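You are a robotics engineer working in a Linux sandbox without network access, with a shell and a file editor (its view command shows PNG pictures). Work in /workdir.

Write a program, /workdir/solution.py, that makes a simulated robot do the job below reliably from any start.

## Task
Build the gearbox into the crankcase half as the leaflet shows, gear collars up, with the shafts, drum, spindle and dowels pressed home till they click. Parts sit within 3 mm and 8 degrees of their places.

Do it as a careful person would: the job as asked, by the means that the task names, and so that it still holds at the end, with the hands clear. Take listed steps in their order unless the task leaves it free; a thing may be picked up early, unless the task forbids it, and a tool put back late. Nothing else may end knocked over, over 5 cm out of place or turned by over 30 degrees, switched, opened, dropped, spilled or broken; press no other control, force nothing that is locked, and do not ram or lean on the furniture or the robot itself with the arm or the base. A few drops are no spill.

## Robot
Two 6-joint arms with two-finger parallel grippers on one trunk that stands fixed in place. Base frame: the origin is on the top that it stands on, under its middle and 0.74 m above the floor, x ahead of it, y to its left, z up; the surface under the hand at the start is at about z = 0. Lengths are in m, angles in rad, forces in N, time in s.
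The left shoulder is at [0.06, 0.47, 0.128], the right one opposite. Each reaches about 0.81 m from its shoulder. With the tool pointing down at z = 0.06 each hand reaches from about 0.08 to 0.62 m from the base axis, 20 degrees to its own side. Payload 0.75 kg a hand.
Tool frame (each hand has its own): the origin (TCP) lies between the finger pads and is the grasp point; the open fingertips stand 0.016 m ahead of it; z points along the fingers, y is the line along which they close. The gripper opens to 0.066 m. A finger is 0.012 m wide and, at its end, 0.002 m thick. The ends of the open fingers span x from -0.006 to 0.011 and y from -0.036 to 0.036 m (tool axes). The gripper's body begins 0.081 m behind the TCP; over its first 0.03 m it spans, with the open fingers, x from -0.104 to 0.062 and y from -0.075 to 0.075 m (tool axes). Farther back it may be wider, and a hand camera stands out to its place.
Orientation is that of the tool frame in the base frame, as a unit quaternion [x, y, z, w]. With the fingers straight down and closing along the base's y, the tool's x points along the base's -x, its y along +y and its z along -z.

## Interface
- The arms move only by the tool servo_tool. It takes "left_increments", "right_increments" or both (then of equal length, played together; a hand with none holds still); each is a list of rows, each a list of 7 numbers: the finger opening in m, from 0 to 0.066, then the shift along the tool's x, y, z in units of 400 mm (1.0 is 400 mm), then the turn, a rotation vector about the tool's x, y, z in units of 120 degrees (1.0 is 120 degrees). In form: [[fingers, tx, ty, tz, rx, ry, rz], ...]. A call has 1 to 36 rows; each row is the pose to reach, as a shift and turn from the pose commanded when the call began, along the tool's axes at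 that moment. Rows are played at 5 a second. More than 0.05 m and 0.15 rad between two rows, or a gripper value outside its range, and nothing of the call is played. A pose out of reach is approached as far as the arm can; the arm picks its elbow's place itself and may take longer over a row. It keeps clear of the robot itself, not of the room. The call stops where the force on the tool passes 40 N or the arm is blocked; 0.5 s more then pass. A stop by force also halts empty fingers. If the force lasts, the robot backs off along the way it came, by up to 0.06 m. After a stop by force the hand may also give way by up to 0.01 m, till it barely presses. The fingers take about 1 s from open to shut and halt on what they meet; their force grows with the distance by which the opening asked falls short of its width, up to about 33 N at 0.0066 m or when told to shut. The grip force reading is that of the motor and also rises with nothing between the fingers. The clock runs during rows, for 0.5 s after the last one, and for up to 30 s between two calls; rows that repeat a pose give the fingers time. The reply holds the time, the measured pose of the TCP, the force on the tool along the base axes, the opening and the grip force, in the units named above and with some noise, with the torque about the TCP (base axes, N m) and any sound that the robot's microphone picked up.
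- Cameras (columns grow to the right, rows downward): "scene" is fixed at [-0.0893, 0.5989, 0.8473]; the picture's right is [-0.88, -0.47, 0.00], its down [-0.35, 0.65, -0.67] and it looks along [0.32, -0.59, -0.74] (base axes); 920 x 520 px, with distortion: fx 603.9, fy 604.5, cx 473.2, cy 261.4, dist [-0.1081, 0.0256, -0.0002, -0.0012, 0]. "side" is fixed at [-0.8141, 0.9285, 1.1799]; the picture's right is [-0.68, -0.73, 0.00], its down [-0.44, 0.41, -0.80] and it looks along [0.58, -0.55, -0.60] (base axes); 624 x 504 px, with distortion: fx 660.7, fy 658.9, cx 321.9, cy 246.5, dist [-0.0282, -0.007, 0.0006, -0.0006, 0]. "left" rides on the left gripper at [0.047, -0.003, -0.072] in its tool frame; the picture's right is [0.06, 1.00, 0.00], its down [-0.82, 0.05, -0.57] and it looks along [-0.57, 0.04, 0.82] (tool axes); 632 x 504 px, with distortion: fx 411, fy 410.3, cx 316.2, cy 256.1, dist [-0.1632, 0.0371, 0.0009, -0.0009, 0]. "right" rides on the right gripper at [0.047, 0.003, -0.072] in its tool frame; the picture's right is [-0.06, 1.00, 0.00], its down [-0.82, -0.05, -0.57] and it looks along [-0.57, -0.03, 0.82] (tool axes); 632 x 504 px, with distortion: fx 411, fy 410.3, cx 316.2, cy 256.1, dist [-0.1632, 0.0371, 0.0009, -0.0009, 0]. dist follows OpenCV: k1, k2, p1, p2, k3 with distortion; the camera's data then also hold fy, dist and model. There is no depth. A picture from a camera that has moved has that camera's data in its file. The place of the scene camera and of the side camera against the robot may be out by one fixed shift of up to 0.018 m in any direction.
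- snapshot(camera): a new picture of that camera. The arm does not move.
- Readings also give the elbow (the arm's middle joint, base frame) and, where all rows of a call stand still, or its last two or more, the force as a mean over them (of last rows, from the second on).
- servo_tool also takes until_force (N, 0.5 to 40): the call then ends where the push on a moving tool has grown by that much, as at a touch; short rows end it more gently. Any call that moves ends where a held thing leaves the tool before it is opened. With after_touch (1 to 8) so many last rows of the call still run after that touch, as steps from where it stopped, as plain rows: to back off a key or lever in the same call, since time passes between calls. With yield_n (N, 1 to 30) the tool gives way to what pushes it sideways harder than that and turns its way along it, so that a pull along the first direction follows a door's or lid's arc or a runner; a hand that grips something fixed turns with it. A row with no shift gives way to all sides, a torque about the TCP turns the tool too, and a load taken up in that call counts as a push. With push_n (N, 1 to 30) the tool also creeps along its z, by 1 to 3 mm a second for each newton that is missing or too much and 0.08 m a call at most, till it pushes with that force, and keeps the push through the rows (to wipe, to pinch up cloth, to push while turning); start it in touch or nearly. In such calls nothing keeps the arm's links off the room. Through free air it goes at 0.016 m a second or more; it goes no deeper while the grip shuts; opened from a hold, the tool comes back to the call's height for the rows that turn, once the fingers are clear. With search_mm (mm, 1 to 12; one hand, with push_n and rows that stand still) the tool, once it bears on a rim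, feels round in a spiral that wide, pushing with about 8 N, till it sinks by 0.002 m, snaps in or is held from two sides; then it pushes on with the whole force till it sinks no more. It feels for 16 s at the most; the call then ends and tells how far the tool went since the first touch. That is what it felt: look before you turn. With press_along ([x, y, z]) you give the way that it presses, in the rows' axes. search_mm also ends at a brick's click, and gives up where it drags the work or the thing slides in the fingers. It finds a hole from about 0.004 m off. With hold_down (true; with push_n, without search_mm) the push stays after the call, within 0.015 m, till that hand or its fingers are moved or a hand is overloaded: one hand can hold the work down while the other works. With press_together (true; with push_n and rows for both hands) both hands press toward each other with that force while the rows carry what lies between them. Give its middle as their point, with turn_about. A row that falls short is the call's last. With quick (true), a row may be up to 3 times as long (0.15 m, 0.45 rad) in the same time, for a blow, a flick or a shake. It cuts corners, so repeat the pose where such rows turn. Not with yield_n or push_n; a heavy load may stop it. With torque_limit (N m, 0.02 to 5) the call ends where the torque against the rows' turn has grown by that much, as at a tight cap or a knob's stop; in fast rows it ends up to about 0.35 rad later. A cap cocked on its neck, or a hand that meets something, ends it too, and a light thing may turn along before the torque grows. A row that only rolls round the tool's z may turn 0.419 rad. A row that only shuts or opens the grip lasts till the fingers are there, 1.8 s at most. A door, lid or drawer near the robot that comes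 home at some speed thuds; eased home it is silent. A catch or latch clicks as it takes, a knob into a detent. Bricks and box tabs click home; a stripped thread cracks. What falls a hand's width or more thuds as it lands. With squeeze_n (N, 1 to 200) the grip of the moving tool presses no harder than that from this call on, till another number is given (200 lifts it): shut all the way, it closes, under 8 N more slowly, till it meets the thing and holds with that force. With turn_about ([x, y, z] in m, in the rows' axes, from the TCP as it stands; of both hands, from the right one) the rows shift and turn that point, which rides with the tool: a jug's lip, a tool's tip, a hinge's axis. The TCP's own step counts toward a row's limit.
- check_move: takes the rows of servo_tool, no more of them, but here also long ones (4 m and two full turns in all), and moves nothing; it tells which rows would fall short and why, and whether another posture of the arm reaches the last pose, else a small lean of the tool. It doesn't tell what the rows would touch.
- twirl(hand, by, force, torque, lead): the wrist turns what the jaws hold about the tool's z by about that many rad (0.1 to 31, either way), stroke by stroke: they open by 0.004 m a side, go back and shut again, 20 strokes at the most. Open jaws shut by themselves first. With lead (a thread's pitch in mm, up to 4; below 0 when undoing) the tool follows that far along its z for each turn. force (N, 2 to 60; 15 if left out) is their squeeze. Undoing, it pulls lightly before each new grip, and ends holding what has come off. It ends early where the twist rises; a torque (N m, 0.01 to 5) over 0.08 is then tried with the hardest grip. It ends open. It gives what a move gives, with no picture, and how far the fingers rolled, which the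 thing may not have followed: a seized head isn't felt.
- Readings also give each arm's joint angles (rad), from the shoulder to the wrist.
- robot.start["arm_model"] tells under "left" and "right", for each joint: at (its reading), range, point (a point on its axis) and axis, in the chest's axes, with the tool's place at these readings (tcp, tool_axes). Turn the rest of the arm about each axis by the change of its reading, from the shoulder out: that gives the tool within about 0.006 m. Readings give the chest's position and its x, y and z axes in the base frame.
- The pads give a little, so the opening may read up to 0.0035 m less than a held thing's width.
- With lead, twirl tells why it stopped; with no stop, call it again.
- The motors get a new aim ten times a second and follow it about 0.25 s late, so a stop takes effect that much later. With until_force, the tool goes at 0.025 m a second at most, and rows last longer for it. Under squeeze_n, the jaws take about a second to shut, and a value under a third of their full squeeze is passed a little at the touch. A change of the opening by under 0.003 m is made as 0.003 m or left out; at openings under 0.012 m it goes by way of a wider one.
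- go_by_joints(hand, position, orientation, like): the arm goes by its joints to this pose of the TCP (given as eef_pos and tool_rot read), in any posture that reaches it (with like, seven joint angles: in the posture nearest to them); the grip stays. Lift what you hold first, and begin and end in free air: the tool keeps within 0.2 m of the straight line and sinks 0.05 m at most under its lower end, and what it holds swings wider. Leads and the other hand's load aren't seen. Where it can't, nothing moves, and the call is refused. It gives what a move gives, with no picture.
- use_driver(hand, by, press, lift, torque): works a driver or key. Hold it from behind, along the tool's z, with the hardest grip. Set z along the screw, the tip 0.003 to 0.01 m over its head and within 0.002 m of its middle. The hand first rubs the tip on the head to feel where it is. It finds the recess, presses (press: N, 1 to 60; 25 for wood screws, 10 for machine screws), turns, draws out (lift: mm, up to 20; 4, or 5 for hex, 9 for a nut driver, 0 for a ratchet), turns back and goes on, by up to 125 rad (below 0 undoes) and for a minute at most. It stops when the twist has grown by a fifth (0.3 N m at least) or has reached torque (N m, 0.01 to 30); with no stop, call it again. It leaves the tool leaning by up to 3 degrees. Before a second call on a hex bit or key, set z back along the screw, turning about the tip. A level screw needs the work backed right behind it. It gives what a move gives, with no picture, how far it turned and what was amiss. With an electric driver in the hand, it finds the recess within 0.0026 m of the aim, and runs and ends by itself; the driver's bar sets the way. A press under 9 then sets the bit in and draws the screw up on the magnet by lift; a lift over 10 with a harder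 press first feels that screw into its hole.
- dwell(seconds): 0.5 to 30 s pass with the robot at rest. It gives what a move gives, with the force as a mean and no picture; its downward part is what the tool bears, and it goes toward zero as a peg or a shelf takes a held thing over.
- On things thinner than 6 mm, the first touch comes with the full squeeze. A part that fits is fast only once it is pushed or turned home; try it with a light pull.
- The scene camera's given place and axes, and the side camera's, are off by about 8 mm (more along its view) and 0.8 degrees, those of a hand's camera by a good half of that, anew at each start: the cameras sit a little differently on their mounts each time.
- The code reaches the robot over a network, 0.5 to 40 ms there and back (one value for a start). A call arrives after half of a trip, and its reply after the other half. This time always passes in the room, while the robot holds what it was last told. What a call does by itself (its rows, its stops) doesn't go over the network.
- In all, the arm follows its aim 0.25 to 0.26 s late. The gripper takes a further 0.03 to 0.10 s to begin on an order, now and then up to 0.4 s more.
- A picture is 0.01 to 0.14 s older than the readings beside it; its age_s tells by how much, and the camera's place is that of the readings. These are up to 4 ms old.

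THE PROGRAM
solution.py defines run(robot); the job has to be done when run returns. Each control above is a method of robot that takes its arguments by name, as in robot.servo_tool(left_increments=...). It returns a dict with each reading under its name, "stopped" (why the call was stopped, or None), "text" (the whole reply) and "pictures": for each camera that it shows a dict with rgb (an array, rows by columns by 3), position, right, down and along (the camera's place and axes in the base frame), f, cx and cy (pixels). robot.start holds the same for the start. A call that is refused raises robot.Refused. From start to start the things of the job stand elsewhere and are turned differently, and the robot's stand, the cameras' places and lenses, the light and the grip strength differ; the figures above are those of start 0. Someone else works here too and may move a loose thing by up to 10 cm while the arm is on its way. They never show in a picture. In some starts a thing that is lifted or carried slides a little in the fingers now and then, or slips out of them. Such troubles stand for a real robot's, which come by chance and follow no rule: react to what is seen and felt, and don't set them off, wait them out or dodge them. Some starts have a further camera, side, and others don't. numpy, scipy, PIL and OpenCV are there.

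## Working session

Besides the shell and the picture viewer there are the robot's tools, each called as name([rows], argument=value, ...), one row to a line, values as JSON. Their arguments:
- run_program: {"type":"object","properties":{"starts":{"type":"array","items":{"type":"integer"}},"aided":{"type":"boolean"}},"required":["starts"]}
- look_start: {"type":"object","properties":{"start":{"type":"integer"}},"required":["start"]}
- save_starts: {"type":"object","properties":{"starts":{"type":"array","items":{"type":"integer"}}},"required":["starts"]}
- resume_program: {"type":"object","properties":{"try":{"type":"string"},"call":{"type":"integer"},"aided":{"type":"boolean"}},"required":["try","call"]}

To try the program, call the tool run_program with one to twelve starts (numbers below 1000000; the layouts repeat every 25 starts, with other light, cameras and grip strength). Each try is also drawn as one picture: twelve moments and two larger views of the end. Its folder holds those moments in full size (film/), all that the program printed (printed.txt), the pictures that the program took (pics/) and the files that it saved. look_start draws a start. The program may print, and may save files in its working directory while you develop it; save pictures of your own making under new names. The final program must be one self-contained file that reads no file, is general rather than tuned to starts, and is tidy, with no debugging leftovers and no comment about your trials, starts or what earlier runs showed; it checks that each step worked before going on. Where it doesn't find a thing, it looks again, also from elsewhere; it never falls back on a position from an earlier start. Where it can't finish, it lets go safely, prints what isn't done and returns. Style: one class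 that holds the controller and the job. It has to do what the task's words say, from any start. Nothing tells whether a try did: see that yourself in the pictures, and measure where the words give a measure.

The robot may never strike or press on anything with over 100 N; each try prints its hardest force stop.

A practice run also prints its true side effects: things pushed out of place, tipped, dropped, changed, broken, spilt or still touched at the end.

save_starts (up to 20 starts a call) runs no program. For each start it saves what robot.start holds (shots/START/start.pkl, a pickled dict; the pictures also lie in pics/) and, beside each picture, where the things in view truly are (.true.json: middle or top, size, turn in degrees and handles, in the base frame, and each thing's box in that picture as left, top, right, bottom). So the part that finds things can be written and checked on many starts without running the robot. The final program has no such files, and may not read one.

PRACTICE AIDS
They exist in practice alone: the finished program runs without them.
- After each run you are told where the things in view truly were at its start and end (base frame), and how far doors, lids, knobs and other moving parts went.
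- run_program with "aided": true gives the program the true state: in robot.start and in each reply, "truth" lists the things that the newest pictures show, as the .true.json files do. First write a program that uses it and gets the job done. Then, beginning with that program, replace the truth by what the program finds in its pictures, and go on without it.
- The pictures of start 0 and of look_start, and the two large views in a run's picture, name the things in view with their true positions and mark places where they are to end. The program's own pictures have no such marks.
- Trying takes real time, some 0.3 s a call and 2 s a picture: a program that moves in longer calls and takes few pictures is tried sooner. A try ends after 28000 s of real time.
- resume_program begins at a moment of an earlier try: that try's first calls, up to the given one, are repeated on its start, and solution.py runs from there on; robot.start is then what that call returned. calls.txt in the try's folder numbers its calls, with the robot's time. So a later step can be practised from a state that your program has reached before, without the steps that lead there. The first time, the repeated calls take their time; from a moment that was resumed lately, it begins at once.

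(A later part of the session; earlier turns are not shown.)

```bash
cd /workdir; sed -n 420,900p gearbox.py
```

```text
    along = unit(project(view, carry(pose, points + 0.1 * tangents)) - pixels)
    edge_field(view)
    shown = (pixels > 4).all(1) & (pixels < np.array(view.rgb.shape[1::-1]) - 5).all(1)
    shown[shown] = ~view.hidden[tuple(pixels[shown].round().astype(int).T[::-1])]
    return points[shown], np.c_[along[:, 1], -along[:, 0]][shown]


def edge_match(view, pixels, normals):
    """How well the picture has an edge with these normals at these pixels, from -1 to 1, and its strength."""
    field = sample(edge_field(view), pixels)
    strength = (field * (normals[..., 0] - 1j * normals[..., 1]) ** 2).real
    return strength / (abs(field) + 0.025 ** 2), np.sqrt(np.maximum(strength, 0))


def fit_part(views, shape, pose, freedom):
    """Fits a part's edges to pictures, from a pose that may be off by a few of `freedom`'s twists.

    The twists are in the part's frame. Gives the pose and the share of its edges that were found.
    """
    spacing = max(0.7, min(np.linalg.norm(view.camera[:3, 3] - pose[:3, 3]) for view in views) / 130)

    def linearised(weights):
        moved = pose @ motion(weights @ freedom)
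        for view in views:
            points, normals = visible_edges(view, shape, moved, spacing)
            pixels = project(view, carry(moved, points))
            slopes = np.stack([project(view, carry(pose @ motion(weights @ freedom + 0.05 * twist), points)) - pixels
                               for twist in freedom], -1) / 0.05
            yield view, pixels, normals, slopes

    def refine(weights, reaches):
        for reach in reaches:
            rows, misses, trust = [], [], []
            for view, pixels, normals, slopes in linearised(weights):
                steps = np.arange(-reach - 0.5, reach + 0.6, 0.5)
                match, strength = edge_match(view, pixels[:, None] + steps[:, None] * normals[:, None], normals[:, None])
                middle = strength[:, 1:-1]
                peaks = (middle >= strength[:, :-2]) & (middle > strength[:, 2:]) & (match[:, 1:-1] > 0.3)
                merit = peaks * np.sqrt(middle) * match[:, 1:-1] / (1 + (steps[1:-1] / reach) ** 2)
                best, each = merit.argmax(1) + 1, np.arange(len(pixels))
                before, peak, after = (strength[each, best + k] for k in (-1, 0, 1))
                misses.append(steps[best] + 0.25 * (before - after) / np.minimum(before - 2 * peak + after, -1e-9))
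                trust.append(np.where(merit.max(1) > 0, match[each, best], 0))
                rows.append(np.einsum("nak,na->nk", slopes, normals))
            rows, misses, trust = map(np.concatenate, (rows, misses, trust))
            misses, step = np.where(trust > 0, misses, 0), np.zeros(len(freedom))
            for _ in range(4):
                weight = 0.3 * trust / (1 + ((misses - rows @ step) / (0.4 + reach / 5)) ** 2)
                step = np.linalg.solve(rows.T * weight @ rows + np.eye(len(freedom)), rows.T * weight @ misses - weights)
            weights = weights + step
        found = (trust * np.exp(-(misses - rows @ step) ** 2 / 2)).sum() / max(len(trust), 40)
        return found - 0.002 * weights @ weights, weights, found

    trials = np.random.default_rng(0).normal(size=(2500, len(freedom)))
    scores = -0.004 * (trials ** 2).sum(1)
    for view, pixels, normals, slopes in linearised(np.zeros(len(freedom))):
        some = slice(None, None, len(pixels) // 120 + 1)
        field = edge_field(view) / (abs(edge_field(view)) + 0.025 ** 2)
        field = cv2.GaussianBlur(field.real, (0, 0), 1.5) + 1j * cv2.GaussianBlur(field.imag, (0, 0), 1.5)
        spots = (pixels[some] + np.einsum("nak,tk->tna", slopes[some], trials)).round().astype(int)
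        values = field[spots[..., 1].clip(0, field.shape[0] - 1), spots[..., 0].clip(0, field.shape[1] - 1)]
        scores += (values @ (normals[some, 0] - 1j * normals[some, 1]) ** 2).real / max(values.shape[1], 30) / len(views)
    starts = [np.zeros(len(freedom)), *trials[np.argsort(-scores)[:3]]]
    _, weights, _ = max((refine(start, (4, 3, 2)) for start in starts), key=lambda result: result[0])
    _, weights, found = refine(weights, (2, 2))
    return pose @ motion(weights @ freedom), found


def freedoms(pose, frame, shifts, turns):
    """Twists of a part at `pose`, along and about the axes of another frame, of the sizes given."""
    local = inverse(pose) @ frame
    axes, origin = local[:3, :3].T, local[:3, 3]
    twists = [np.r_[axis * size, 0, 0, 0] for axis, size in zip(axes, shifts)]
    twists += [np.r_[np.cross(origin, axis), axis] * size * DEG for axis, size in zip(axes, turns)]
    return np.array([twist for twist in twists if twist.any()])


# ---------------------------------------------------------------- finding things

CELL = 2.0
GRID = np.stack(np.meshgrid(np.arange(-80, 820, CELL), np.arange(-620, 620, CELL), [0.0], indexing="ij"), -1)[:, :, 0]
WORK_AREA = (abs(GRID[..., 0] - 370) < 370) & (abs(GRID[..., 1]) < 540)
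SURVEY = ((520, 0), (330, 160), (130, 110), (150, 320), (350, 350), (480, 190), (600, 340),
          (130, -90), (320, -190), (160, -290), (350, -390), (480, -210), (600, -350))


def tints(view):
    """The colour of each pixel, judged against the grey of the fingers."""
    if not hasattr(view, "tints"):
        edge_field(view)
        blue, red = (view.channels[name] - np.median(view.channels[name][view.hidden]) for name in ("blue", "red"))
        glare = view.channels["light"] > np.log(222)
        bench = ((blue > 0.16) & ~view.hidden & ~glare).astype(np.float32)
        level = (cv2.blur(blue * bench, (121, 121)) + 0.02 * 0.28) / (cv2.blur(bench, (121, 121)) + 0.02)
        view.tints = np.select([view.hidden, glare, blue > level - 0.13, red > 0.66, blue > -0.3, red > -0.34 * blue],
                               [UNSEEN, STEEL, BENCH, RED, STEEL, BROWN], YELLOW).astype(np.uint8)
    return view.tints


def tints_at(view, points):
    pixels = project(view, points).astype(np.float32)
    return cv2.remap(tints(view), pixels[..., 0], pixels[..., 1], cv2.INTER_NEAREST)


def chart(views, heights):
    """For each cell of the grid at these heights, the share of each colour in what the views show of it."""
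    points, votes = GRID + Z * np.asarray(heights)[..., None], np.zeros((6, *GRID.shape[:2]), np.float32)
    for view in views:
        lines = view.camera[:3, 3] - points
        steepness = lines[..., 2] / np.linalg.norm(lines, axis=-1)
        votes += (tints_at(view, points) == np.arange(6)[:, None, None]) * (steepness > 0.45) * steepness ** 4
    return votes / np.maximum(votes[BENCH:].sum(0), 1e-9)


def patches(mask, width):
    """The cells of each connected patch that is at least so wide, as points."""
    size = int(width / CELL)
    kernel = cv2.getStructuringElement(cv2.MORPH_ELLIPSE, (size, size))
    count, labels = cv2.connectedComponents(cv2.morphologyEx(mask.astype(np.uint8), cv2.MORPH_OPEN, kernel))
    return [GRID[labels == label] for label in range(1, count)]


def widened(mask, margin):
    size = 2 * int(margin / CELL) + 1
    return cv2.dilate(np.uint8(mask), cv2.getStructuringElement(cv2.MORPH_ELLIPSE, (size, size))) > 0


def cells_near(point, radius):
    return np.hypot(GRID[..., 0] - point[0], GRID[..., 1] - point[1]) < radius


def footprint(things):
    """The cells that these things cover low down."""
    mask = np.zeros(GRID.shape[:2], np.uint8)
    for thing in things:
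        for solid in thing.solids:
            rim = outline(solid, 8)[0]
            points = carry(thing.pose, np.r_[rim + Z * solid[6], rim + Z * min(solid[7], solid[6] + 110)])
            cv2.fillConvexPoly(mask, cv2.convexHull(((points - GRID[0, 0])[:, 1::-1] / CELL).round().astype(np.int32)), 1)
    return mask > 0


def bounding_box(points):
    """The middle of the smallest rectangle round the points, the angle of its long side, and its sides."""
    centre, sides, angle = cv2.minAreaRect(points[:, :2].astype(np.float32))
    return np.r_[centre, 0], (angle + 90 * (sides[0] < sides[1])) * DEG, max(sides) + CELL, min(sides) + CELL


def best_views(views, centre, radius, count=2):
    """The views that show a place most fully, most closely and against the barest ground."""
    around = (np.asarray(centre) + outline(disc(radius, 0, 0), radius / 6)[0])[None]

    def merit(view):
        colours, line = tints_at(view, around), view.camera[:3, 3] - centre
        clear = np.mean((colours == BENCH) | (colours == RED))
        return np.mean(colours != UNSEEN) ** 5 * (0.2 + clear) * line[2] ** 3 / (line @ line) ** 2

    ranked = sorted(((merit(view), index) for index, view in enumerate(views)), reverse=True)[:count]
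    return [views[index] for value, index in ranked if value > 0.5 * ranked[0][0]]


def match_silhouette(view, shape, pose, reach):
    """Slides a part over the bench to where its silhouette fits a picture best; gives the fit, to 1, and the pose."""
    scale = view.focal[0] / np.linalg.norm(view.camera[:3, 3] - pose[:3, 3])
    band, reach = int(3 * scale) + 1, int(reach * scale) + 1
    hulls = [project(view, carry(pose, points)) for points in shape.corners]
    corner = np.floor(np.concatenate(hulls).min(0)).astype(int) - band
    size = np.minimum(np.ceil(np.concatenate(hulls).max(0)).astype(int) + band - corner, 700)
    inside = np.zeros(size[::-1], np.uint8)
    for hull in hulls:
        cv2.fillConvexPoly(inside, cv2.convexHull((hull - corner).round().astype(np.int32)), 1)
    kernel = cv2.getStructuringElement(cv2.MORPH_ELLIPSE, (2 * band + 1, 2 * band + 1))
    core, outside = cv2.erode(inside, kernel), cv2.dilate(inside, kernel) - inside
    lining = inside - core + 0.25 * core
    colours = cv2.warpAffine(tints(view), np.c_[np.eye(2), reach - corner], tuple(size + 2 * reach), flags=cv2.INTER_NEAREST)
    own = cv2.morphologyEx(np.uint8(colours == shape.colour), cv2.MORPH_CLOSE, kernel) > 0
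    bare = ((colours == BENCH) | (colours == RED)) & ~own
    scores = (cv2.matchTemplate((own + 0.4 * (colours > RED) * ~own).astype(np.float32), np.float32(lining / lining.sum()), cv2.TM_CCORR)
              + cv2.matchTemplate((bare + 0.5 * ~bare * ~own).astype(np.float32), np.float32(outside / outside.sum()), cv2.TM_CCORR) - 1)
    _, score, _, spot = cv2.minMaxLoc(scores)
    centre = carry(pose, shape.middle)
    moved = onto_level(view, project(view, centre) + spot - reach, centre[2])[0]
    return score, shift(*(moved - centre)) @ pose


def teeth_fit(views, shape, pose):
    """How toothed a gear's face looks at this model's radius, against the radius where it looks most so."""
    radii, angles, ripple = np.arange(10, 33, 0.25), np.linspace(0, 2 * np.pi, 360), 0
    points = carry(pose, radii[:, None, None] * np.c_[np.cos(angles), np.sin(angles), 0 * angles] + Z * 10)
    for view in views:
        light = sample(view.channels["light"], project(view, points))
        ripple = ripple + np.median(abs(light[:, 3:] - light[:, :-3]), axis=1)
    ripple = np.convolve(ripple, np.ones(9), "same")
    return np.interp(shape.radius + 0.2, radii, ripple) / ripple.max()


def drum_by_grooves(views, pose):
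    """The drum's pose, turned end for end if its grooves say so: the foot's half has two wide plain bands."""
    heights, evidence = np.arange(15, 65.1, 0.5), 0.0
    plain = 1.0 * ((heights < 19.5) | (abs(heights - 35.5) < 3))
    for view in views:
        eye = carry(inverse(pose), view.camera[:3, 3])
        angles = np.arctan2(eye[1], eye[0]) + np.linspace(-0.9, 0.9, 25)
        points = 15 * np.c_[np.cos(angles), np.sin(angles), 0 * angles][:, None] + heights[:, None] * Z
        evidence += sample(view.channels["light"], project(view, carry(pose, points))).mean(0) @ (plain - plain[::-1])
    return pose if evidence > 0 else pose @ shift(z=80) @ turn(X * np.pi)


def levelled(shape, pose):
    """A part set flat on the bench with its middle over the origin, turned as little as may be from its pose."""
    axis, upright = pose[:3, 2], abs(pose[2, 2]) > 0.7
    normal = np.cross(axis, Z * np.sign(axis[2]) if upright else unit(axis * [1, 1, 0]))
    rest = turn(unit(normal) * np.arcsin(np.linalg.norm(normal))) @ shift(*-pose[:3, 3]) @ pose
    centre = carry(rest, shape.middle)
    return shift(-centre[0], -centre[1], -carry(rest, np.concatenate(shape.corners))[:, 2].min()) @ rest


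def resting_poses(shape):
    """The ways in which a part can lie on the bench with its middle over the origin."""
    spins = [turn(Z * angle) for angle in np.arange(0, 180 if shape.kind in ("dowel", "drum") else 360, 15) * DEG]
    if shape.kind in ("gear", "washer", "fork"):
        return [spin @ shift(-shape.middle[0]) for spin in spins[:None if shape.kind == "fork" else 1]]
    side = shift(z=shape.radius or 2.5) @ turn(Y * 90 * DEG) @ turn(Z * 90 * DEG) @ shift(z=-shape.height / 2)
    return [spin @ side for spin in spins]


# ---------------------------------------------------------------- the case

CASE_CIRCLES = (
    (0, 0, 40, 12.85, "red", -1), (0, 0, 40, 9.2, "red", 1), (0, -40, 40, 12.85, "red", -1), (0, -40, 40, 9.2, "red", 1),
    (6, 72, 38.3, 21.4, "red", -1), (6, 72, 38.3, 15.5, "red", 1), (0, 0, 40, 19.2, "light", -1),
    (0, -40, 40, 19.2, "light", -1), (6, 72, 38.3, 33.3, "light", -1), (-23.7, -77.9, 40, 12.1, "light", -1),
    (63, -20, 40, 12.1, "light", -1), (-50, 72, 55, 9.8, "light", -1), (52, -94, 55, 9.8, "light", -1))
PLATE = np.array([[-80.0, -135.0], [110.0, -135.0], [110.0, 130.0], [-80.0, 130.0]])
PLATE_TOP = 8.0


def case_edges(eye):
    """Edge samples of the case for an eye in its frame: points, outward normals, channels, signs."""
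    angles = np.linspace(0, 2 * np.pi, 48, endpoint=False)
    spokes = np.c_[np.cos(angles), np.sin(angles), 0 * angles]
    groups = [(np.array([x, y, z]) + radius * spokes, spokes, channel, sign)
              for x, y, z, radius, channel, sign in CASE_CIRCLES]
    for start, end in zip(PLATE, np.roll(PLATE, -1, 0)):
        outward = unit(np.array([end[1] - start[1], start[0] - end[0], 0]))
        height = 0.0 if (eye[:2] - start) @ outward[:2] > 0 else PLATE_TOP
        groups.append((np.linspace([*start, height], [*end, height], 32)[1:-1], np.tile(outward, (30, 1)), "red", -1))
    return (np.concatenate([group[0] for group in groups]), np.concatenate([group[1] for group in groups]),
            np.concatenate([[group[2]] * len(group[0]) for group in groups]),
            np.concatenate([[group[3]] * len(group[0]) for group in groups]))


def find_seals(view):
    """A rough pose of the case from the red seals of its two small bearings, or None."""
    contours, nesting = cv2.findContours((view.channels["red"] > 0.45).astype(np.uint8),
                                         cv2.RETR_CCOMP, cv2.CHAIN_APPROX_NONE)
    seals = []
    for hole, links in zip(contours, nesting[0] if contours else ()):
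        if links[3] < 0 or len(hole) < 24 or not 0.25 < cv2.contourArea(hole) / cv2.contourArea(contours[links[3]]) < 0.75:
            continue
        rim = onto_level(view, contours[links[3]][:, 0], 40)[:, :2]
        centre = np.linalg.lstsq(np.c_[2 * rim, np.ones(len(rim))], (rim ** 2).sum(1), rcond=None)[0][:2]
        radii = np.linalg.norm(rim - centre, axis=1)
        if 9 < radii.mean() < 17 and radii.std() < 0.1 * radii.mean() and centre[0] < 520:
            seals.append(centre)
    if len(seals) != 2:
        return None
    counter, main = sorted(seals, key=lambda centre: centre[1])
    step = main - counter
    if not 30 < np.linalg.norm(step) < 50:
        return None
    eye = view.camera[:3, 3]
    origin = eye + (np.r_[main, 40] - eye) * 40 / np.linalg.norm(step)
    return shift(*origin) @ turn(Z * np.arctan2(-step[0], step[1])) @ shift(z=-40)


def fit_case(view, pose):
    """Fits the case's edges from a rough pose; gives the pose and its covariance, or None."""
    for reach, count in ((4, 192), (8, 288), (8, None), (6, None), (4, None), (3, None), (2, None), (2, None)):
        points, normals, channels, signs = (item[:count] for item in case_edges(carry(inverse(pose), view.camera[:3, 3])))
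        pixels = project(view, carry(pose, points))
        along = unit(project(view, carry(pose, points + 0.1 * np.cross(Z, normals))) - pixels)
        across = np.c_[along[:, 1], -along[:, 0]]
        across *= np.sign(((project(view, carry(pose, points + 0.1 * normals)) - pixels) * across).sum(1))[:, None]
        steps = np.arange(-reach - 1, reach + 1.1, 0.5)
        lines = pixels[:, None] + steps[:, None] * across[:, None]
        profile = np.where((channels == "red")[:, None], sample(view.channels["red"], lines) / 2,
                           sample(view.channels["light"], lines))
        slope = (profile[:, 2:] - profile[:, :-2]) * signs[:, None]
        best = np.clip(slope.argmax(1), 1, slope.shape[1] - 2)
        before, peak, after = (slope[np.arange(len(best)), best + k] for k in (-1, 0, 1))
        offset = steps[1:-1][best] + 0.25 * (before - after) / np.minimum(before - 2 * peak + after, -1e-9)
        good = ((peak > 0.04) & (peak >= before) & (peak >= after) & (pixels > 3).all(1)
                & (pixels < np.array(view.rgb.shape[1::-1]) - 4).all(1))
        found = (pixels + offset[:, None] * across)[good]

        def misfit(twist):
            moved = project(view, carry(pose @ motion(twist * [1, 1, 1, .01, .01, .01]), points[good]))
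            return np.r_[((moved - found) * across[good]).sum(1), 0.05 * twist]

        fit = least_squares(misfit, np.zeros(6), loss="cauchy", f_scale=max(0.3, reach / 6), max_nfev=12)
        pose = pose @ motion(fit.x * [1, 1, 1, .01, .01, .01])
    close = abs(fit.fun) < 0.5
    if close.sum() < 300 or np.median(abs(fit.fun)) > 0.42:
        return None
    jacobian = fit.jac[close] / [1, 1, 1, .01, .01, .01]
    return pose, np.linalg.inv(jacobian.T @ jacobian)


class GearboxBuilder:
    """The controller of both arms, and the job."""

    def __init__(self, robot):
        self.robot = robot
        self.reading = dict(robot.start)
        self.offsets = {hand: np.zeros(6) for hand in SIDE}
        self.mount = {hand: CAMERA_MOUNT[hand].copy() for hand in SIDE}
        self.lead = {hand: np.zeros(6) for hand in SIDE}
        self.opening = {hand: min(66.0, self.width(hand)) for hand in SIDE}
        self.case = None
        self.sightings = []
        self.fixtures = [Record(pose=np.eye(4), solids=ROBOT)]
        self.parts = [Record(name=stage.name, model=MODELS[stage.name], solids=MODELS[stage.name].solids, pose=None, built=False)
                      for stage in STAGES]
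        self.racks, self.finds, self.held = {}, [], None
        self.filled = self.unchecked = np.zeros(GRID.shape[:2], bool)
        self.clutter, self.last_seen = [], np.array([300.0, 0.0, 0.0])

    # ------------------------------------------------------------ readings

    def width(self, hand):
        return 1000 * self.reading[hand + "_width"]

    def joints(self, hand):
        """The motors' angles, sharpened by the finer reading of the tool's position."""
        joints = np.delete(np.array(self.reading[hand + "_joint angles"], float), 2)
        tool, points, axes = arm_chain(hand, joints)
        jacobian = np.cross(axes, tool[:3, 3] - points).T
        miss = 1000 * np.array(self.reading[hand + "_eef_pos"]) - tool[:3, 3]
        return joints + jacobian.T @ np.linalg.solve(jacobian @ jacobian.T + 1e3 * np.eye(3), miss)

    def true_tool(self, hand, joints, offsets=None):
        offsets = self.offsets[hand] if offsets is None else offsets
        return arm_chain(hand, joints + offsets)[0]

    def tool(self, hand):
        return self.true_tool(hand, self.joints(hand))

    def joints_for(self, hand, pose):
        return arm_joints(hand, pose) - self.offsets[hand]

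    def view_of(self, hand, picture):
        read = np.eye(4)
        u, _, vt = np.linalg.svd(np.c_[picture["right"], picture["down"], picture["along"]])
        read[:3, :3], read[:3, 3] = u @ vt, 1000 * np.asarray(picture["position"])
        joints = arm_joints(hand, read @ inverse(CAMERA_MOUNT[hand]))
        tool = self.true_tool(hand, joints)
        return Record(hand=hand, joints=joints, tool=tool, camera=tool @ self.mount[hand], rgb=picture["rgb"],
                      width=self.width(hand), channels=colour_channels(picture["rgb"]),
                      focal=np.array([picture["f"], picture["fy"]]), distortion=np.asarray(picture["dist"], float),
                      centre=np.array([picture["cx"], picture["cy"]]) - 0.5)

    def look(self, hand):
        return self.view_of(hand, self.robot.snapshot(camera=hand)["pictures"][hand])

    # ------------------------------------------------------------ moving

    def command(self, hand):
        """The joint angles that the motors aim at."""
        joints = self.joints(hand)
        return joints - sag_and_play(hand, joints)[0] + self.lead[hand]

    def send(self, hand, poses, way, hold=1, touching=False, **options):
        """Sends poses for the motors to aim at; `way` is the direction in which each joint is to end its move."""
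        start, before = self.joints(hand), arm_chain(hand, self.command(hand))[0]
        origin, rows = inverse(before), []
        for pose in poses:
            step = twist_of(inverse(before) @ pose)
            count = int(max(np.linalg.norm(step[:3]) / 46, np.linalg.norm(step[3:]) / 0.14)) + 1
            for share in np.arange(1, count + 1) / count:
                twist = twist_of(origin @ before @ motion(share * step))
                rows.append([self.opening[hand] / 1000, *(twist[:3] / 400).tolist(), *(twist[3:] / (120 * DEG)).tolist()])
            before = pose
        self.reading = self.robot.servo_tool(**{hand + "_increments": rows + rows[-1:] * hold}, **options)
        end = self.joints(hand)
        sag, play = sag_and_play(hand, end)
        lead = (arm_joints(hand, before) - end + sag + np.pi) % (2 * np.pi) - np.pi
        if self.reading["stopped"]:
            lead = np.zeros(6)
        elif not touching:
            lead = np.where((abs(end - start) > 2e-3) & (way != 0), way * play, np.clip(lead, -play, play))
        self.lead[hand] = lead
        return self.reading["stopped"]

    def play(self, hand, path, push=0.0, **options):
        """Sends a joint path, leading each joint by its sag, its friction and the push asked for."""
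        last, way, poses = self.joints(hand), np.zeros(6), []
        for joints in path:
            moving = abs(joints - last) > 5e-4
            way, last = np.where(moving, np.sign(joints - last), way), np.where(moving, joints, last)
            sag, play = sag_and_play(hand, joints)
            poses.append(arm_chain(hand, joints - sag + way * play + push)[0])
        return self.send(hand, poses, way, **options)

    def slide(self, hand, point, place, speed=2.5, **options):
        """Brings a point of the tool straight to a place nearby by shifts alone, which the arm follows best."""
        joints, lead, way, poses = self.joints(hand), self.lead[hand], np.zeros(6), []
        aim, start = arm_chain(hand, self.command(hand))[0], carry(self.tool(hand), point)
        for target in np.linspace(start, place, int(np.linalg.norm(place - start) / speed) + 2)[1:]:
            sag, play = sag_and_play(hand, joints)
            for _ in range(25):
                lead = (arm_joints(hand, aim) + sag - joints + np.pi) % (2 * np.pi) - np.pi
                step = lead - np.clip(lead, -play, play)
                miss = target - carry(self.true_tool(hand, joints + step), point)
                if np.linalg.norm(miss) < 0.1:
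                    break
                aim = shift(*0.8 * miss) @ aim
            joints, way = joints + step, np.sign(step)
            poses.append(aim)
        return self.send(hand, poses, way, **options)

    def strain(self, hand, point, force):
        """How far the motors must lead for the arm to exert a force at a point."""
        _, points, axes = arm_chain(hand, self.joints(hand) + self.offsets[hand])
        return np.cross(axes, point - points) @ force / 1000 / JOINT_STIFFNESS

    def follow(self, hand, corners, speed=30.0, **options):
        """Moves through the joint angles given, easing in and out; gives the reason for a stop."""
        corners = np.array([self.joints(hand), *corners])
        dense = np.concatenate([np.linspace(a, b, 6, endpoint=False) for a, b in zip(corners, corners[1:])] + [corners[-1:]])
        poses = [arm_chain(hand, joints)[0] for joints in dense]
        twists = np.array([twist_of(inverse(a) @ b) for a, b in zip(poses, poses[1:])])
        cost = np.maximum(np.linalg.norm(twists[:, :3], axis=1) / speed, np.linalg.norm(twists[:, 3:], axis=1) / 0.11)
        progress = np.r_[0, np.cumsum(cost + 1e-9)]
        count = int(np.ceil(progress[-1] + 2 * min(progress[-1], 1.0)))
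        pace = np.minimum(np.minimum(np.arange(1, count + 1), np.arange(count, 0, -1)), 3)
        marks = np.cumsum(pace) / pace.sum() * progress[-1]
        path = np.array([np.interp(marks, progress, angles) for angles in dense.T]).T
        for piece in np.array_split(path, -(-count // 31)):
            stopped = self.play(hand, piece, **options)
            if stopped:
                return stopped
        return None

    def straight(self, hand, pose, start=None):
        """Joint angles along the straight line to a pose."""
        start = self.tool(hand) if start is None else start
        twist = twist_of(inverse(start) @ pose)
        count = int(max(np.linalg.norm(twist[:3]) / 20, np.linalg.norm(twist[3:]) / 0.15)) + 1
        return [self.joints_for(hand, start @ motion(twist * (k + 1) / count)) for k in range(count)]

    def close_in(self, hand, point, place, tolerance=0.55, leeway=2.5):
        """Comes down on a place in ever shorter steps, until the point of the tool stands over it."""
        for _ in range(8):
            miss = carry(self.tool(hand), point) - place
            if np.hypot(miss[0], miss[1]) < tolerance and abs(miss[2]) < leeway:
                break
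            stopped = self.slide(hand, point, place + Z * max(0.0, 0.5 * miss[2] - 0.5), 5)
            if stopped:
                return stopped
        return None

    def set_fingers(self, hand, opening, **options):
        rows = 2 + int(abs(opening - self.width(hand)) / 13)
        self.opening[hand] = opening
        self.reading = self.robot.servo_tool(**{hand + "_increments": [[opening / 1000, 0, 0, 0, 0, 0, 0]] * rows}, **options)

    # ------------------------------------------------------------ calibration

    def viewpoint(self, hand, target, distance, attitude, above=0.25):
        """The tool pose from which the target shows `above` the picture's middle, clear of the fingers."""
        camera = attitude @ self.mount[hand]
        line = unit(camera[:3, 2] - above * camera[:3, 1])
        return shift(*(np.asarray(target) - distance * line - camera[:3, 3])) @ attitude

    def sight_case(self, view):
        rough = find_seals(view)
        fitted = None if rough is None else fit_case(view, rough)
        if fitted is not None:
            covariance = fitted[1] + np.diag([0.1, 0.1, 0.1, 4e-4, 4e-4, 4e-4]) ** 2
            self.sightings.append(Record(hand=view.hand, joints=view.joints, seen=inverse(view.camera) @ fitted[0],
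```

```bash
cd /workdir; sed -n 900,1442p gearbox.py
```

```text
            self.sightings.append(Record(hand=view.hand, joints=view.joints, seen=inverse(view.camera) @ fitted[0],
                                         weight=np.linalg.cholesky(np.linalg.inv(covariance)).T))
        return fitted is not None

    def calibrate(self):
        """Looks at the case from several sides with each hand, then solves for the arms' errors."""
        target, views = np.array([350.0, -55.0, 40.0]), []
        for hand in ("right", "left"):
            self.park(OTHER[hand])
            for roll, lean, distance in ((0, 15, 270), (-50, 15, 230), (-100, 25, 220), (0, 35, 250),
                                         (50, 15, 230), (100, 25, 220), (170, 25, 230), (0, 5, 200)):
                bearing = np.arctan2(*(target - SHOULDER[hand])[1::-1])
                attitude = turn(Z * bearing) @ turn(-Y * lean * DEG) @ pointing_down(roll * DEG)
                pose = within_reach(hand, self.viewpoint(hand, target, distance, attitude))
                self.follow(hand, [self.joints_for(hand, pose)])
                views.append(self.look(hand))
                if self.sight_case(views[-1]) and len(self.sightings) == 1:
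                    target = carry(views[-1].camera @ self.sightings[0].seen, [10, -10, 40])
        self.solve_calibration()
        for view in views:
            view.tool = self.true_tool(view.hand, view.joints)
            view.camera = view.tool @ self.mount[view.hand]
        return views

    def solve_calibration(self):
        """Finds the joint offsets, the camera mounts and the case's pose that explain all sightings."""
        spread = np.r_[np.full(6, 0.03), np.full(3, 4.0), np.full(3, 0.005)]
        spread = np.r_[spread, spread, 100.0, 100.0, 0.3, 0.3]

        def unpack(values):
            values = values * spread
            arms = {hand: (values[k:k + 6], CAMERA_MOUNT[hand] @ motion(values[k + 6:k + 12]))
                    for hand, k in zip(SIDE, (0, 12))}
            return arms, shift(350 + values[24], values[25], values[26]) @ turn(Z * values[27])

        def misfit(values):
            arms, case = unpack(values)
            errors = [s.weight @ twist_of(inverse(self.true_tool(s.hand, s.joints, arms[s.hand][0])
                                                  @ arms[s.hand][1] @ s.seen) @ case) for s in self.sightings]
            return np.concatenate([*errors, values])

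        fit = least_squares(misfit, least_squares(misfit, np.zeros(28), max_nfev=6).x, loss="soft_l1", f_scale=2, max_nfev=15)
        arms, self.case = unpack(fit.x)
        for hand, (offsets, mount) in arms.items():
            self.offsets[hand], self.mount[hand] = offsets, mount
        return fit

    # ------------------------------------------------------------ planning

    def gaps(self, points, leave_out=None):
        """The distance from the points to the table and to each thing near them."""
        gaps = [points[:, 2].min()]
        low, high = points.min(0), points.max(0)
        for thing in (*self.fixtures, *self.racks.values(), *self.clutter, *self.parts):
            if thing is leave_out or thing is self.held or thing.pose is None:
                continue
            solids = np.asarray(thing.solids)
            centres = carry(thing.pose, np.c_[solids[:, :2], solids[:, 6:].mean(1)])
            extents = np.linalg.norm(np.c_[solids[:, 3:5] + solids[:, 5:6], (solids[:, 7] - solids[:, 6]) / 2], axis=1)
            near = np.linalg.norm(np.clip(centres, low, high) - centres, axis=1) < extents + 20
            if near.any():
                close = (abs(points - centres[near].mean(0)) < np.ptp(centres[near], axis=0) + extents[near].max() + 20).all(1)
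                if close.any():
                    gaps.append(distances(solids[near], carry(inverse(thing.pose), points[close])).min())
        return np.array(gaps)

    def stance_cost(self, hand, pose, opening, rise, part=None):
        """How awkward it is to bring the hand straight down to a pose from `rise` above; inf if it can't."""
        joints, raised = self.joints_for(hand, pose), self.joints_for(hand, shift(z=rise) @ pose)
        margin = min(joint_margin(joints), joint_margin(raised))
        if margin < 0.04 or abs(joints - raised).max() > 1.0:
            return np.inf
        points = carry(pose, hand_skin(opening))
        floor = points[-len(HAND_BODY):, 2].min()
        if floor < 2 or points[:, 2].min() < 0.5:
            return np.inf
        gaps = np.r_[floor, self.gaps(points, part)[1:]]
        if gaps.min() < 0.4:
            return np.inf
        stretch, lean = 0.6 / (joints[2] - 0.2), np.arccos(min(1.0, -pose[2, 2]))
        return ((4 / gaps) ** 1.5).sum() + 0.15 / margin + stretch ** 3 + 1.5 * lean ** 2 + 0.1 * joints[3] ** 2

    def picks(self, part, pose):
        """The holds on a part at a pose that the arms can reach."""
        shape, origin, axis, rolls = part.model, pose[:3, 3], pose[:3, 2], (0,)
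        headings, leans = np.arange(0, 360, 10) * DEG, np.arange(-50, 51, 10) * DEG
        if abs(axis[2]) < 0.7:
            lengthwise, leans = np.arctan2(axis[1], axis[0]) + np.array([0, np.pi]), np.arange(-70, 71, 5) * DEG
            spans = {"drum": [(52, -5, 9, 30, lengthwise), (40, -4, 9, 30, lengthwise), (40, 7.5, 15, 56, lengthwise + np.pi / 2)],
                     "dowel": [(19, -3.7, 3.7, 10, lengthwise), (12, -3.7, 3.7, 24, lengthwise + np.pi / 2)],
                     "strainer": [(27, -1.5, 2.5, 36, lengthwise)], "shaft": [(shape.height - 22, -5, 5, 15, lengthwise)]}
            rolls = (0, -12, 12, -24, 24) if shape.kind == "drum" else rolls
        else:
            square = np.arctan2(pose[1, 0], pose[0, 0]) + np.array([0, np.pi])
            leans = leans[leans > 15 * DEG] if shape.kind == "shaft" else leans
            spans = {"gear": [(5, -3.5, 5, 2 * shape.radius, headings)], "fork": [(11, -5.5, 5, 16, headings)],
                     "washer": [(1, -3.5 if origin[2] > 12 else -0.4, 3.5, 26, headings)], "shaft": [(45, -9, 9, 15, headings)],
                     "drum": [(58, -8, 8, 30, headings)], "dowel": [(19, -5, 5, 10, headings)],
                     "strainer": [(29, -5, 5, 5, square), (29, -5, 5, 36, square + np.pi / 2)]}
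        picks = []
        for along, low, high, width, headings in spans[shape.kind]:
            x, y, z = origin + along * axis
            for heading, lean in product(headings, leans):
                grip = inverse(pose) @ pinch_pose(x, y, z + low, z + high, pointing_down(heading, lean))
                picks += [Record(hand=hand, pose=rolled, grip=grip, width=width, opening=min(66, width + 12))
                          for rolled in (pose @ turn(Z * roll * DEG) for roll in rolls) for hand in SIDE
                          if joint_margin(self.joints_for(hand, rolled @ grip)) > 0.04]
        return picks

    def pick_cost(self, part, pick):
        tool = pick.pose @ pick.grip
        return self.stance_cost(pick.hand, tool, pick.opening, 40, part) + 20 * tool[2, 1] ** 2

    def best_release(self, part, pick, goal):
        """The cheapest pose in which to let go of a part that is held like this, after its cost."""
        best = np.inf, None
        for drop in goal.drops:
            for spin in np.arange(goal.spins) * 2 * np.pi / goal.spins:
                pose = shift(z=drop) @ goal.pose @ turn(Z * spin)
                tool = pose @ pick.grip
                key = pick.hand, *np.round(tool[:3].ravel() * np.tile([20, 20, 20, 0.5], 3)).astype(int)
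                if key not in goal.known:
                    goal.known[key] = self.stance_cost(pick.hand, tool, min(66, pick.width + 7), goal.above - pose[2, 3], part)
                best = min(best, (goal.known[key] + 0.5 * (drop - goal.drops[0]), pose), key=lambda option: option[0])
            if best[0] < 6:
                break
        return best

    def plan(self, part, poses, goal):
        """The cheapest way to take a part at one of these poses and bring it straight down to its goal."""
        best = Record(cost=np.inf)
        for pick in (pick for pose in poses for pick in self.picks(part, pose)):
            key = pick.hand, *np.round(pick.grip[:3].ravel(), 2)
            if key not in goal.known:
                goal.known[key] = self.best_release(part, pick, goal)[0]
            pick.cost, pick.goal = goal.known[key], goal
            if pick.cost < best.cost:
                pick.cost += self.pick_cost(part, pick)
                best = min(best, pick, key=lambda option: option.cost)
        return best

    def free_places(self, near):
        """Places on the bench with room round them that both hands reach, the nearest first."""
        things = [*self.fixtures, *self.racks.values(), *(part for part in self.parts if part.pose is not None and part.pose is not near)]
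        room = cv2.distanceTransform(np.uint8(WORK_AREA & ~footprint(things + self.clutter)), cv2.DIST_L2, 3)[::20, ::20] * CELL
        places = GRID[::20, ::20]
        cost = np.linalg.norm(places - near[:3, 3], axis=-1) / 4 + np.linalg.norm(places - [220, 0, 0], axis=-1) / 2 - 2 * np.minimum(room, 90)
        return places[room > 45][np.argsort(cost[room > 45])]

    def plan_relay(self, part, goal):
        """The cheapest way to lay a part down elsewhere so that it can be taken to its goal from there."""
        picks = sorted(((self.pick_cost(part, pick), pick) for pick in self.picks(part, part.pose)), key=lambda option: option[0])
        best, rest = Record(cost=np.inf), levelled(part.model, part.pose)
        for place in self.free_places(part.pose)[:30:2]:
            for angle in np.arange(0, 360, 20) * DEG:
                stop = Record(pose=shift(*place) @ turn(Z * angle) @ rest, drops=(0.5,), spins=1, entry=None, above=50, known={})
                cost, pick = min(((cost + self.best_release(part, pick, stop)[0], pick) for cost, pick in picks[:10]),
                                 key=lambda option: option[0], default=(np.inf, None))
                if cost < best.cost - 3:
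                    cost += self.plan(part, [stop.pose], goal).cost
                if cost < best.cost - 3:
                    best = Record(**vars(pick), cost=cost, goal=stop)
            if best.cost < 14:
                break
        return best

    def plan_stage(self, part, stage):
        goal = Record(pose=self.case @ shift(*stage.place, stage.seat) @ turn(Z * stage.yaw), drops=stage.drops,
                      spins={"fork": 1, "strainer": 2}.get(part.model.kind, 36), entry=stage.entry,
                      above=max(stage.entry + 8, 112), known={})
        poses = [part.pose]
        if part.model.kind == "dowel" and abs(part.pose[2, 2]) < 0.7:
            poses.append(part.pose @ shift(z=part.model.height) @ turn(X * np.pi))
        direct = self.plan(part, poses, goal)
        if direct.cost > 15 and part.pose[2, 3] < 30 and (abs(part.pose[2, 2]) < 0.7 or part.model.kind in ("gear", "fork")):
            relay = self.plan_relay(part, goal)
            if relay.cost + 8 < direct.cost:
                return relay
        return direct

    def route(self, hand, goal):
        """Joint angles up from where the hand is, across at the lowest safe height, and down to the goal."""
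        start, points = self.tool(hand), hand_skin(self.width(hand))[::2]
        if self.held is not None and self.held.hand == hand:
            points = np.r_[points, carry(inverse(self.held.grip), self.held.model.skin)]

        def level(pose, height):
            return within_reach(hand, shift(z=height - pose[2, 3]) @ pose)

        routes = []
        for height in np.arange(max(start[2, 3], goal[2, 3]), 345, 20):
            first, last = self.joints_for(hand, level(start, height)), self.joints_for(hand, level(goal, height))
            count = int(abs((last - first) * [40, 25, 20, 8, 12, 8]).max()) + 2
            across = [level(self.true_tool(hand, joints), height) for joints in np.linspace(first, last, count)]
            path = [self.joints_for(hand, pose) for pose in
                    [level(start, z) for z in np.arange(start[2, 3], height, 20)[1:]] + across
                    + [level(goal, z) for z in np.arange(goal[2, 3], height, 20)[::-1]]]
            if min(map(joint_margin, path)) < 0 or abs(np.diff(path, axis=0)).max() > 1.0:
                continue
            room = min(self.gaps(carry(pose, points)).min() for pose in across)
            routes.append((min(room, 14), -height, path))
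            if room >= 14:
                break
        if not routes:
            return [self.joints_for(hand, goal)]
        return max(routes, key=lambda route: route[:2])[2]

    def travel(self, hand, goal):
        return self.follow(hand, self.route(hand, goal))

    def park(self, hand):
        self.travel(hand, shift(280, -400 * SIDE[hand], 250) @ pointing_down(15 * DEG * SIDE[hand]))

    def glide(self, hand, pose, speed=8.0, **options):
        return self.follow(hand, self.straight(hand, pose), speed, **options)

    def make_way(self, hand):
        """Parks the other hand, unless it is parked."""
        if np.linalg.norm(self.tool(OTHER[hand])[:3, 3] - [280, 400 * SIDE[hand], 250]) > 25:
            self.park(OTHER[hand])

    # ------------------------------------------------------------ searching

    def look_down(self, x, y, distance=310):
        """A picture of a place on the table, from as nearly overhead as a hand gets with ease."""
        options = []
        for hand in SIDE:
            now = self.joints(hand)
            for heading in np.arange(0, 360, 30) * DEG:
                for lean in np.array([-45, -32, -20, -8, 5, 18]) * DEG:
                    pose = self.viewpoint(hand, (x, y, 0), distance, pointing_down(heading, lean))
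                    cost = ((lean + 20 * DEG) / 0.2) ** 2 + 0.4 * abs(self.joints_for(hand, pose) - now).sum()
                    options.append((cost + 0.01 * y * SIDE[hand], hand, pose))
        best = np.inf, None, None
        for cost, hand, pose in sorted(options, key=lambda option: option[0]):
            if cost < best[0]:
                best = min(best, (cost + self.stance_cost(hand, pose, 66, 0), hand, pose), key=lambda option: option[0])
        if best[1] is None:
            return None
        _, hand, pose = best
        self.make_way(hand)
        self.opening[hand] = 66
        self.travel(hand, pose)
        return self.look(hand)

    def on_plate(self, points, margin=0.0):
        local = carry(inverse(self.case), points)[..., :2]
        return ((local > PLATE[0] - margin) & (local < PLATE[2] + margin)).all(-1)

    def find_surroundings(self, shares):
        """Adds the case, the leaflet behind it and the walls at the bench's end to the fixtures."""
        bench = carry(inverse(self.case), GRID[shares[BENCH] > 0.6])
        back, right = np.percentile(bench[:, 0], 99.9), np.percentile(bench[:, 1], 0.1)
        self.fixtures += [Record(pose=self.case, solids=CASE),
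                          Record(pose=self.case, solids=[block((back + 50, -900), (back + 50, 900), 100, 0, 900),
< truncated lines 256-280 >
...ay, fits))
                _, pose, fits = max(ways, key=lambda way: way[0])
                self.racks[index] = Record(pose=pose, solids=board + rack.ribs)
                for name, pose, found in fits:
                    if found > 0.28:
                        self.note({name: (1 + found, pose)})

    def resting_freedom(self, shape, pose, reach):
        """How a resting part may differ from its pose; across the plate's edge it may also be tilted."""
        keyed = shape.kind in ("fork", "strainer") or abs(pose[2, 2]) < 0.7
        points = carry(pose, shape.skin)
        propped = self.on_plate(points, 2).any() and not self.on_plate(points, -12).all()
        return freedoms(pose, shift(*carry(pose, shape.middle)), (reach, reach, 3 * propped), (5 * propped, 5 * propped, 5 * keyed))

    def identify(self, views, spot, names):
        """What may lie near a spot: for the likeliest of the parts named, a score and a pose."""
        views = best_views(views, spot, 36, 3)
        colours = tints_at(views[0], spot + GRID[:16, :16] - GRID[8, 8])
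        floor, guesses, readings = shift(*spot[:2], PLATE_TOP * self.on_plate(spot, 10)), [], {}
        for name in names:
            shape = MODELS[name]
            if np.mean(colours == shape.colour) > 0.08:
                guesses.append((*max((match_silhouette(views[0], shape, floor @ pose, 20) for pose in resting_poses(shape)),
                                     key=lambda match: match[0]), name))
        for fit, pose, name in sorted(guesses, key=lambda guess: -guess[0])[:3]:
            shape = MODELS[name]
            if fit > 0.33:
                open_views = [view for view in views if match_silhouette(view, shape, pose, 8)[0] > 0.75 * fit] or views
                pose, found = fit_part(open_views, shape, pose, self.resting_freedom(shape, pose, 1.5))
                fit = np.mean([match_silhouette(view, shape, pose, 1)[0] for view in open_views])
                score = fit + found + (0.7 * teeth_fit(open_views, shape, pose) - 0.55 if shape.kind == "gear" else 0)
                inside = distances(CASE[1:], carry(inverse(self.case) @ pose, shape.middle)) < 2
                if score > 0.85 and found > 0.25 and not inside:
                    readings[name] = score, drum_by_grooves(open_views, pose) if shape.kind == "drum" else pose
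        return readings

    def note(self, readings):
        """Keeps what may lie at a place, unless something surer is noted there."""
        name, (score, pose) = max(readings.items(), key=lambda item: item[1][0])
        find = Record(readings=readings, score=score, centre=carry(pose, MODELS[name].middle), reach=min(np.ptp(MODELS[name].skin, axis=0)[:2].max(), 30))
        rivals = [other for other in self.finds if np.linalg.norm(other.centre - find.centre) < (other.reach + find.reach) / 2.3]
        if all(other.score < score for other in rivals):
            self.finds = [other for other in self.finds if not any(other is rival for rival in rivals)] + [find]

    def share_out(self):
        """Gives each part that isn't built in the find that suits it best, or none."""
        parts = [part for part in self.parts if not part.built and part is not self.held]
        scores = np.array([[find.readings.get(part.name, (0,))[0] for find in self.finds] + [0.01] * len(parts) for part in parts])
        for part, column in zip(parts, linear_sum_assignment(scores, maximize=True)[1] if parts else ()):
            part.find = self.finds[column] if column < len(self.finds) else None
            part.pose = part.find.readings[part.name][1] if part.find else None
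        known = [*self.fixtures, *self.racks.values(), *(part for part in self.parts if part.pose is not None)]
        strange = cv2.blur(np.float32(self.filled & ~widened(footprint(known), 22)), (8, 8))[::8, ::8] > 0.4
        self.clutter = [Record(pose=np.eye(4), solids=[disc(11, 0, 40, x, y) for x, y, _ in GRID[::8, ::8][strange]])] * bool(strange.any())

    def take_stock(self, views, shares):
        """Notes the racks and the loose parts that these views show; gives the spots where something lies."""
        clear = ~widened(~shares[BENCH:].any(0), 14)
        bare = shares[BENCH] + shares[RED] * self.on_plate(GRID, 3)
        self.filled, self.unchecked = self.filled & (bare < 0.5), self.unchecked & ~clear
        self.finds = [find for find in self.finds if find.centre[2] > 28 or bare[cells_near(find.centre, 12)].mean() < 0.9]
        self.find_racks(views)
        self.share_out()
        fixed = widened(footprint([*self.fixtures[:1], Record(pose=self.case, solids=CASE[1:]), *self.fixtures[2:], *self.racks.values()]), 5)
        density = cv2.GaussianBlur(np.float32((1 - bare) * (shares[BENCH:].any(0) & ~fixed)), (0, 0), 3)
        peaks = (density == cv2.dilate(density, np.ones((11, 11)))) & (density > 0.27) & clear & WORK_AREA
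        names = {part.name for part in self.parts if not part.built and (part.pose is None or part.pose[2, 2] < 0.7 or part.pose[2, 3] < 3)}
        spots = []
        for spot in GRID[peaks][np.argsort(-density[peaks])]:
            if all(np.linalg.norm(spot - other) > 16 for other in spots):
                spots.append(spot)
                readings = self.identify(views, spot, sorted(names))
                if readings:
                    self.note(readings)
        self.share_out()
        return spots

    def survey(self, views):
        """Maps the bench from the views given and from a round of views from above."""
        self.fixtures.append(Record(pose=np.eye(4), solids=[block((100, 0), (700, 0), 900, 0, 115)]))
        self.fixtures.append(Record(pose=self.case @ shift(170, 0) @ turn(Y * 25 * DEG), solids=[block((0, 0), (250, 0), 500, 0, 320)]))
        views = views + [view for view in (self.look_down(*place) for place in SURVEY) if view]
        del self.fixtures[1:]
        self.map_bench(views)

    def map_bench(self, views):
        shares = chart(views, 3.5 + PLATE_TOP * self.on_plate(GRID))
        self.find_surroundings(shares)
        self.filled, self.unchecked = shares[BENCH:].any(0) & (shares[BENCH] < 0.35) & WORK_AREA, WORK_AREA
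        for spot in self.take_stock(views, shares):
            if all(np.linalg.norm((find.centre - spot)[:2]) > 30 for find in self.finds):
                self.unchecked = self.unchecked | cells_near(spot, 25)

    def search(self, missing, near):
        """Looks over the unchecked places, those near a point first, and then anew over the whole bench."""
        for distance in (250, 290, 220):
            while missing():
                self.unchecked = self.unchecked & ~footprint(self.fixtures[:1] + self.fixtures[2:])
                interest = cv2.GaussianBlur(np.float32(self.unchecked), (0, 0), 14)
                interest *= self.unchecked / (1 + (np.linalg.norm(GRID - near, axis=-1) / 200) ** 2)
                if interest.max() < 0.004:
                    break
                place = GRID[np.unravel_index(interest.argmax(), interest.shape)]
                self.unchecked = self.unchecked & ~cells_near(place, 35)
                view = self.look_down(*place[:2], distance)
                if view:
                    self.take_stock([view], chart([view], 3.5 + PLATE_TOP * self.on_plate(GRID)))
            if not missing():
                return True
            self.unchecked = WORK_AREA
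        return False

    # ------------------------------------------------------------ handling

    def forget(self, part):
        """Gives up a part's place, so that it is looked for around there."""
        self.finds = [find for find in self.finds if find is not part.find]
        self.last_seen = carry(part.pose, part.model.middle) * [1, 1, 0]
        self.unchecked = self.unchecked | (cells_near(self.last_seen, 130) & WORK_AREA)
        self.share_out()

    def refit_resting(self, hand, part, reach):
        """Measures anew where a part rests; gives how far off that was, or inf if it isn't there."""
        view, shape, before = self.look(hand), part.model, part.pose
        freedom = np.r_[self.resting_freedom(shape, before, reach), freedoms(before, np.eye(4), (0, 0, 1.0), (0, 0, 0))]
        pose, found = fit_part([view], shape, before, freedom)
        if found < 0.27:
            return np.inf
        part.pose = pose
        part.find.readings = {part.name: (2.0, pose)}
        return np.linalg.norm(carry(pose, shape.middle) - carry(before, shape.middle))

    def holding(self):
        return self.held is not None and self.width(self.held.hand) > self.held.width - 3.5

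    def refit_held(self, part):
        """Measures anew how a part sits in the fingers, by the edges that stay put in its last pictures."""
        view = self.look(part.hand)
        part.fields = part.fields[-2:] + [edge_field(view)]
        view.edges = steady_edges(part.fields)
        pose, pads = view.tool @ inverse(part.grip), view.tool @ shift(z=10)
        pose, found = fit_part([view], part.model, pose, freedoms(pose, pads, (0.8, 0.3, 0.8), (0.5, 2.0, 0.5)))
        if found > 0.2:
            part.grip = inverse(pose) @ view.tool
        return found > 0.2

    def pick(self, part, plan):
        """Takes a part and lifts it clear; tells whether it is in the fingers."""
        hand, pads, part.pose = plan.hand, Z * 10, plan.pose
        self.make_way(hand)
        self.opening[hand] = max(plan.opening, 50)
        self.travel(hand, shift(z=42) @ part.pose @ plan.grip)
        there = self.refit_resting(hand, part, 3.5) < np.inf
        if there:
            self.glide(hand, shift(z=17) @ part.pose @ plan.grip)
            there = self.refit_resting(hand, part, 1.5) < 4
        if there:
            self.opening[hand] = plan.opening
            there = not self.close_in(hand, pads, carry(part.pose @ plan.grip, pads), 0.7, 1.2)
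        if there:
            self.set_fingers(hand, 0)
            there = -4 < self.width(hand) - plan.width < 2
        if not there:
            self.set_fingers(hand, plan.opening)
            self.glide(hand, shift(z=40) @ self.tool(hand))
            self.forget(part)
            return False
        part.hand, part.grip, part.width, part.fields = hand, inverse(part.pose) @ self.tool(hand), self.width(hand), []
        self.held, self.finds = part, [find for find in self.finds if find is not part.find]
        self.glide(hand, shift(z=25) @ self.tool(hand), 6)
        self.refit_held(part)
        return self.holding()

    def let_go(self, part, pose):
        hand = part.hand
        self.set_fingers(hand, min(66, part.width + 8))
        part.pose, part.fields, self.held = pose, [], None
        clear = 135 if self.on_plate(pose[:3, 3]) else 60
        self.glide(hand, within_reach(hand, shift(z=max(clear - self.tool(hand)[2, 3], 30)) @ self.tool(hand)))

    def lay_down(self, part, plan):
        """Sets the held part down on the bench."""
        hand, goal = plan.hand, plan.goal
        _, release = self.best_release(part, plan, goal)
        self.travel(hand, shift(z=25) @ release @ part.grip)
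        self.refit_held(part)
        self.glide(hand, shift(z=8) @ release @ part.grip, 5)
        self.slide(hand, carry(inverse(part.grip), part.model.middle), carry(release, part.model.middle), touching=True)
        self.let_go(part, shift(z=-goal.drops[0]) @ release)
        self.note({part.name: (2.0, part.pose)})
        self.share_out()

    def insert(self, part, plan):
        """Brings the held part over its place and lowers it home; gives the pose it is to end in, or None."""
        hand, goal = plan.hand, plan.goal
        _, release = self.best_release(part, plan, goal)
        hover = shift(z=goal.entry + 3 - release[2, 3]) @ release
        self.travel(hand, shift(z=32) @ hover @ part.grip)
        self.refit_held(part)
        for offset in ((0, 0), (0, 0), (1.5, 0), (-1.5, 0), (0, 1.5), (0, -1.5)):
            self.glide(hand, shift(z=13) @ hover @ part.grip, 5)
            self.refit_held(part)
            if not self.holding():
                return None
            foot, place = inverse(part.grip)[:3, 3], hover[:3, 3] + [*offset, 0]
            self.close_in(hand, foot, place)
            self.slide(hand, foot, place - Z * 4)
            for depth in (goal.entry - 7, goal.entry - 15, release[2, 3]):
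                place[2] = max(depth, release[2, 3])
                self.slide(hand, foot, place, 4, touching=True)
                short = carry(self.tool(hand), foot)[2] - release[2, 3]
                if short < 2.5:
                    return shift(z=goal.pose[2, 3] - release[2, 3]) @ release
                if short > place[2] - release[2, 3] + 4.5:
                    break
            self.glide(hand, shift(z=goal.entry + 24 - carry(self.tool(hand), foot)[2]) @ self.tool(hand), 6)
        return None

    def press_home(self, hand, part):
        """Presses on a part's top with the shut fingertips until it clicks; tells whether it did."""
        top, tip = carry(part.pose, Z * (part.model.height + 2)), np.array([2.5, 0, 16])
        stances = [shift(*top) @ pointing_down(heading * DEG, lean * DEG) @ shift(*-tip)
                   for lean in (0, 8, -8, 15, -15) for heading in range(0, 360, 15)]
        stance = min(stances, key=lambda pose: self.stance_cost(hand, pose, 0, 30, part))
        self.opening[hand] = 0
        self.travel(hand, shift(z=18) @ stance)
        self.close_in(hand, tip, top + Z * 4, 0.8)
        self.slide(hand, tip, top - Z * 2, touching=True)
        rest, clicked = self.joints(hand), False
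        for force in (8, 16, 22, 27, 32):
            self.play(hand, [rest] * 2, hold=2, touching=True, push=self.strain(hand, top, -Z * force))
            clicked = "heard" in self.reading["text"]
            if clicked or self.reading["stopped"]:
                break
        self.play(hand, [rest], touching=True)
        self.glide(hand, shift(z=30) @ self.tool(hand))
        return clicked

    # ------------------------------------------------------------ the job

    def build_in(self, stage, part):
        """Does one stage of the leaflet; tells whether it is done."""
        for _ in range(8):
            if not self.search(lambda: part.pose is None, self.last_seen):
                return False
            plan = self.plan_stage(part, stage)
            if plan.cost == np.inf:
                return False
            if not self.pick(part, plan):
                if self.held:
                    return False
                continue
            if plan.goal.entry is None:
                self.lay_down(part, plan)
                continue
            pose = self.insert(part, plan)
            if pose is None:
                return False
            self.let_go(part, pose)
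            part.built = True
            if part.model.kind in ("shaft", "drum", "dowel"):
                return self.press_home(plan.hand, part)
            return True
        return False
```

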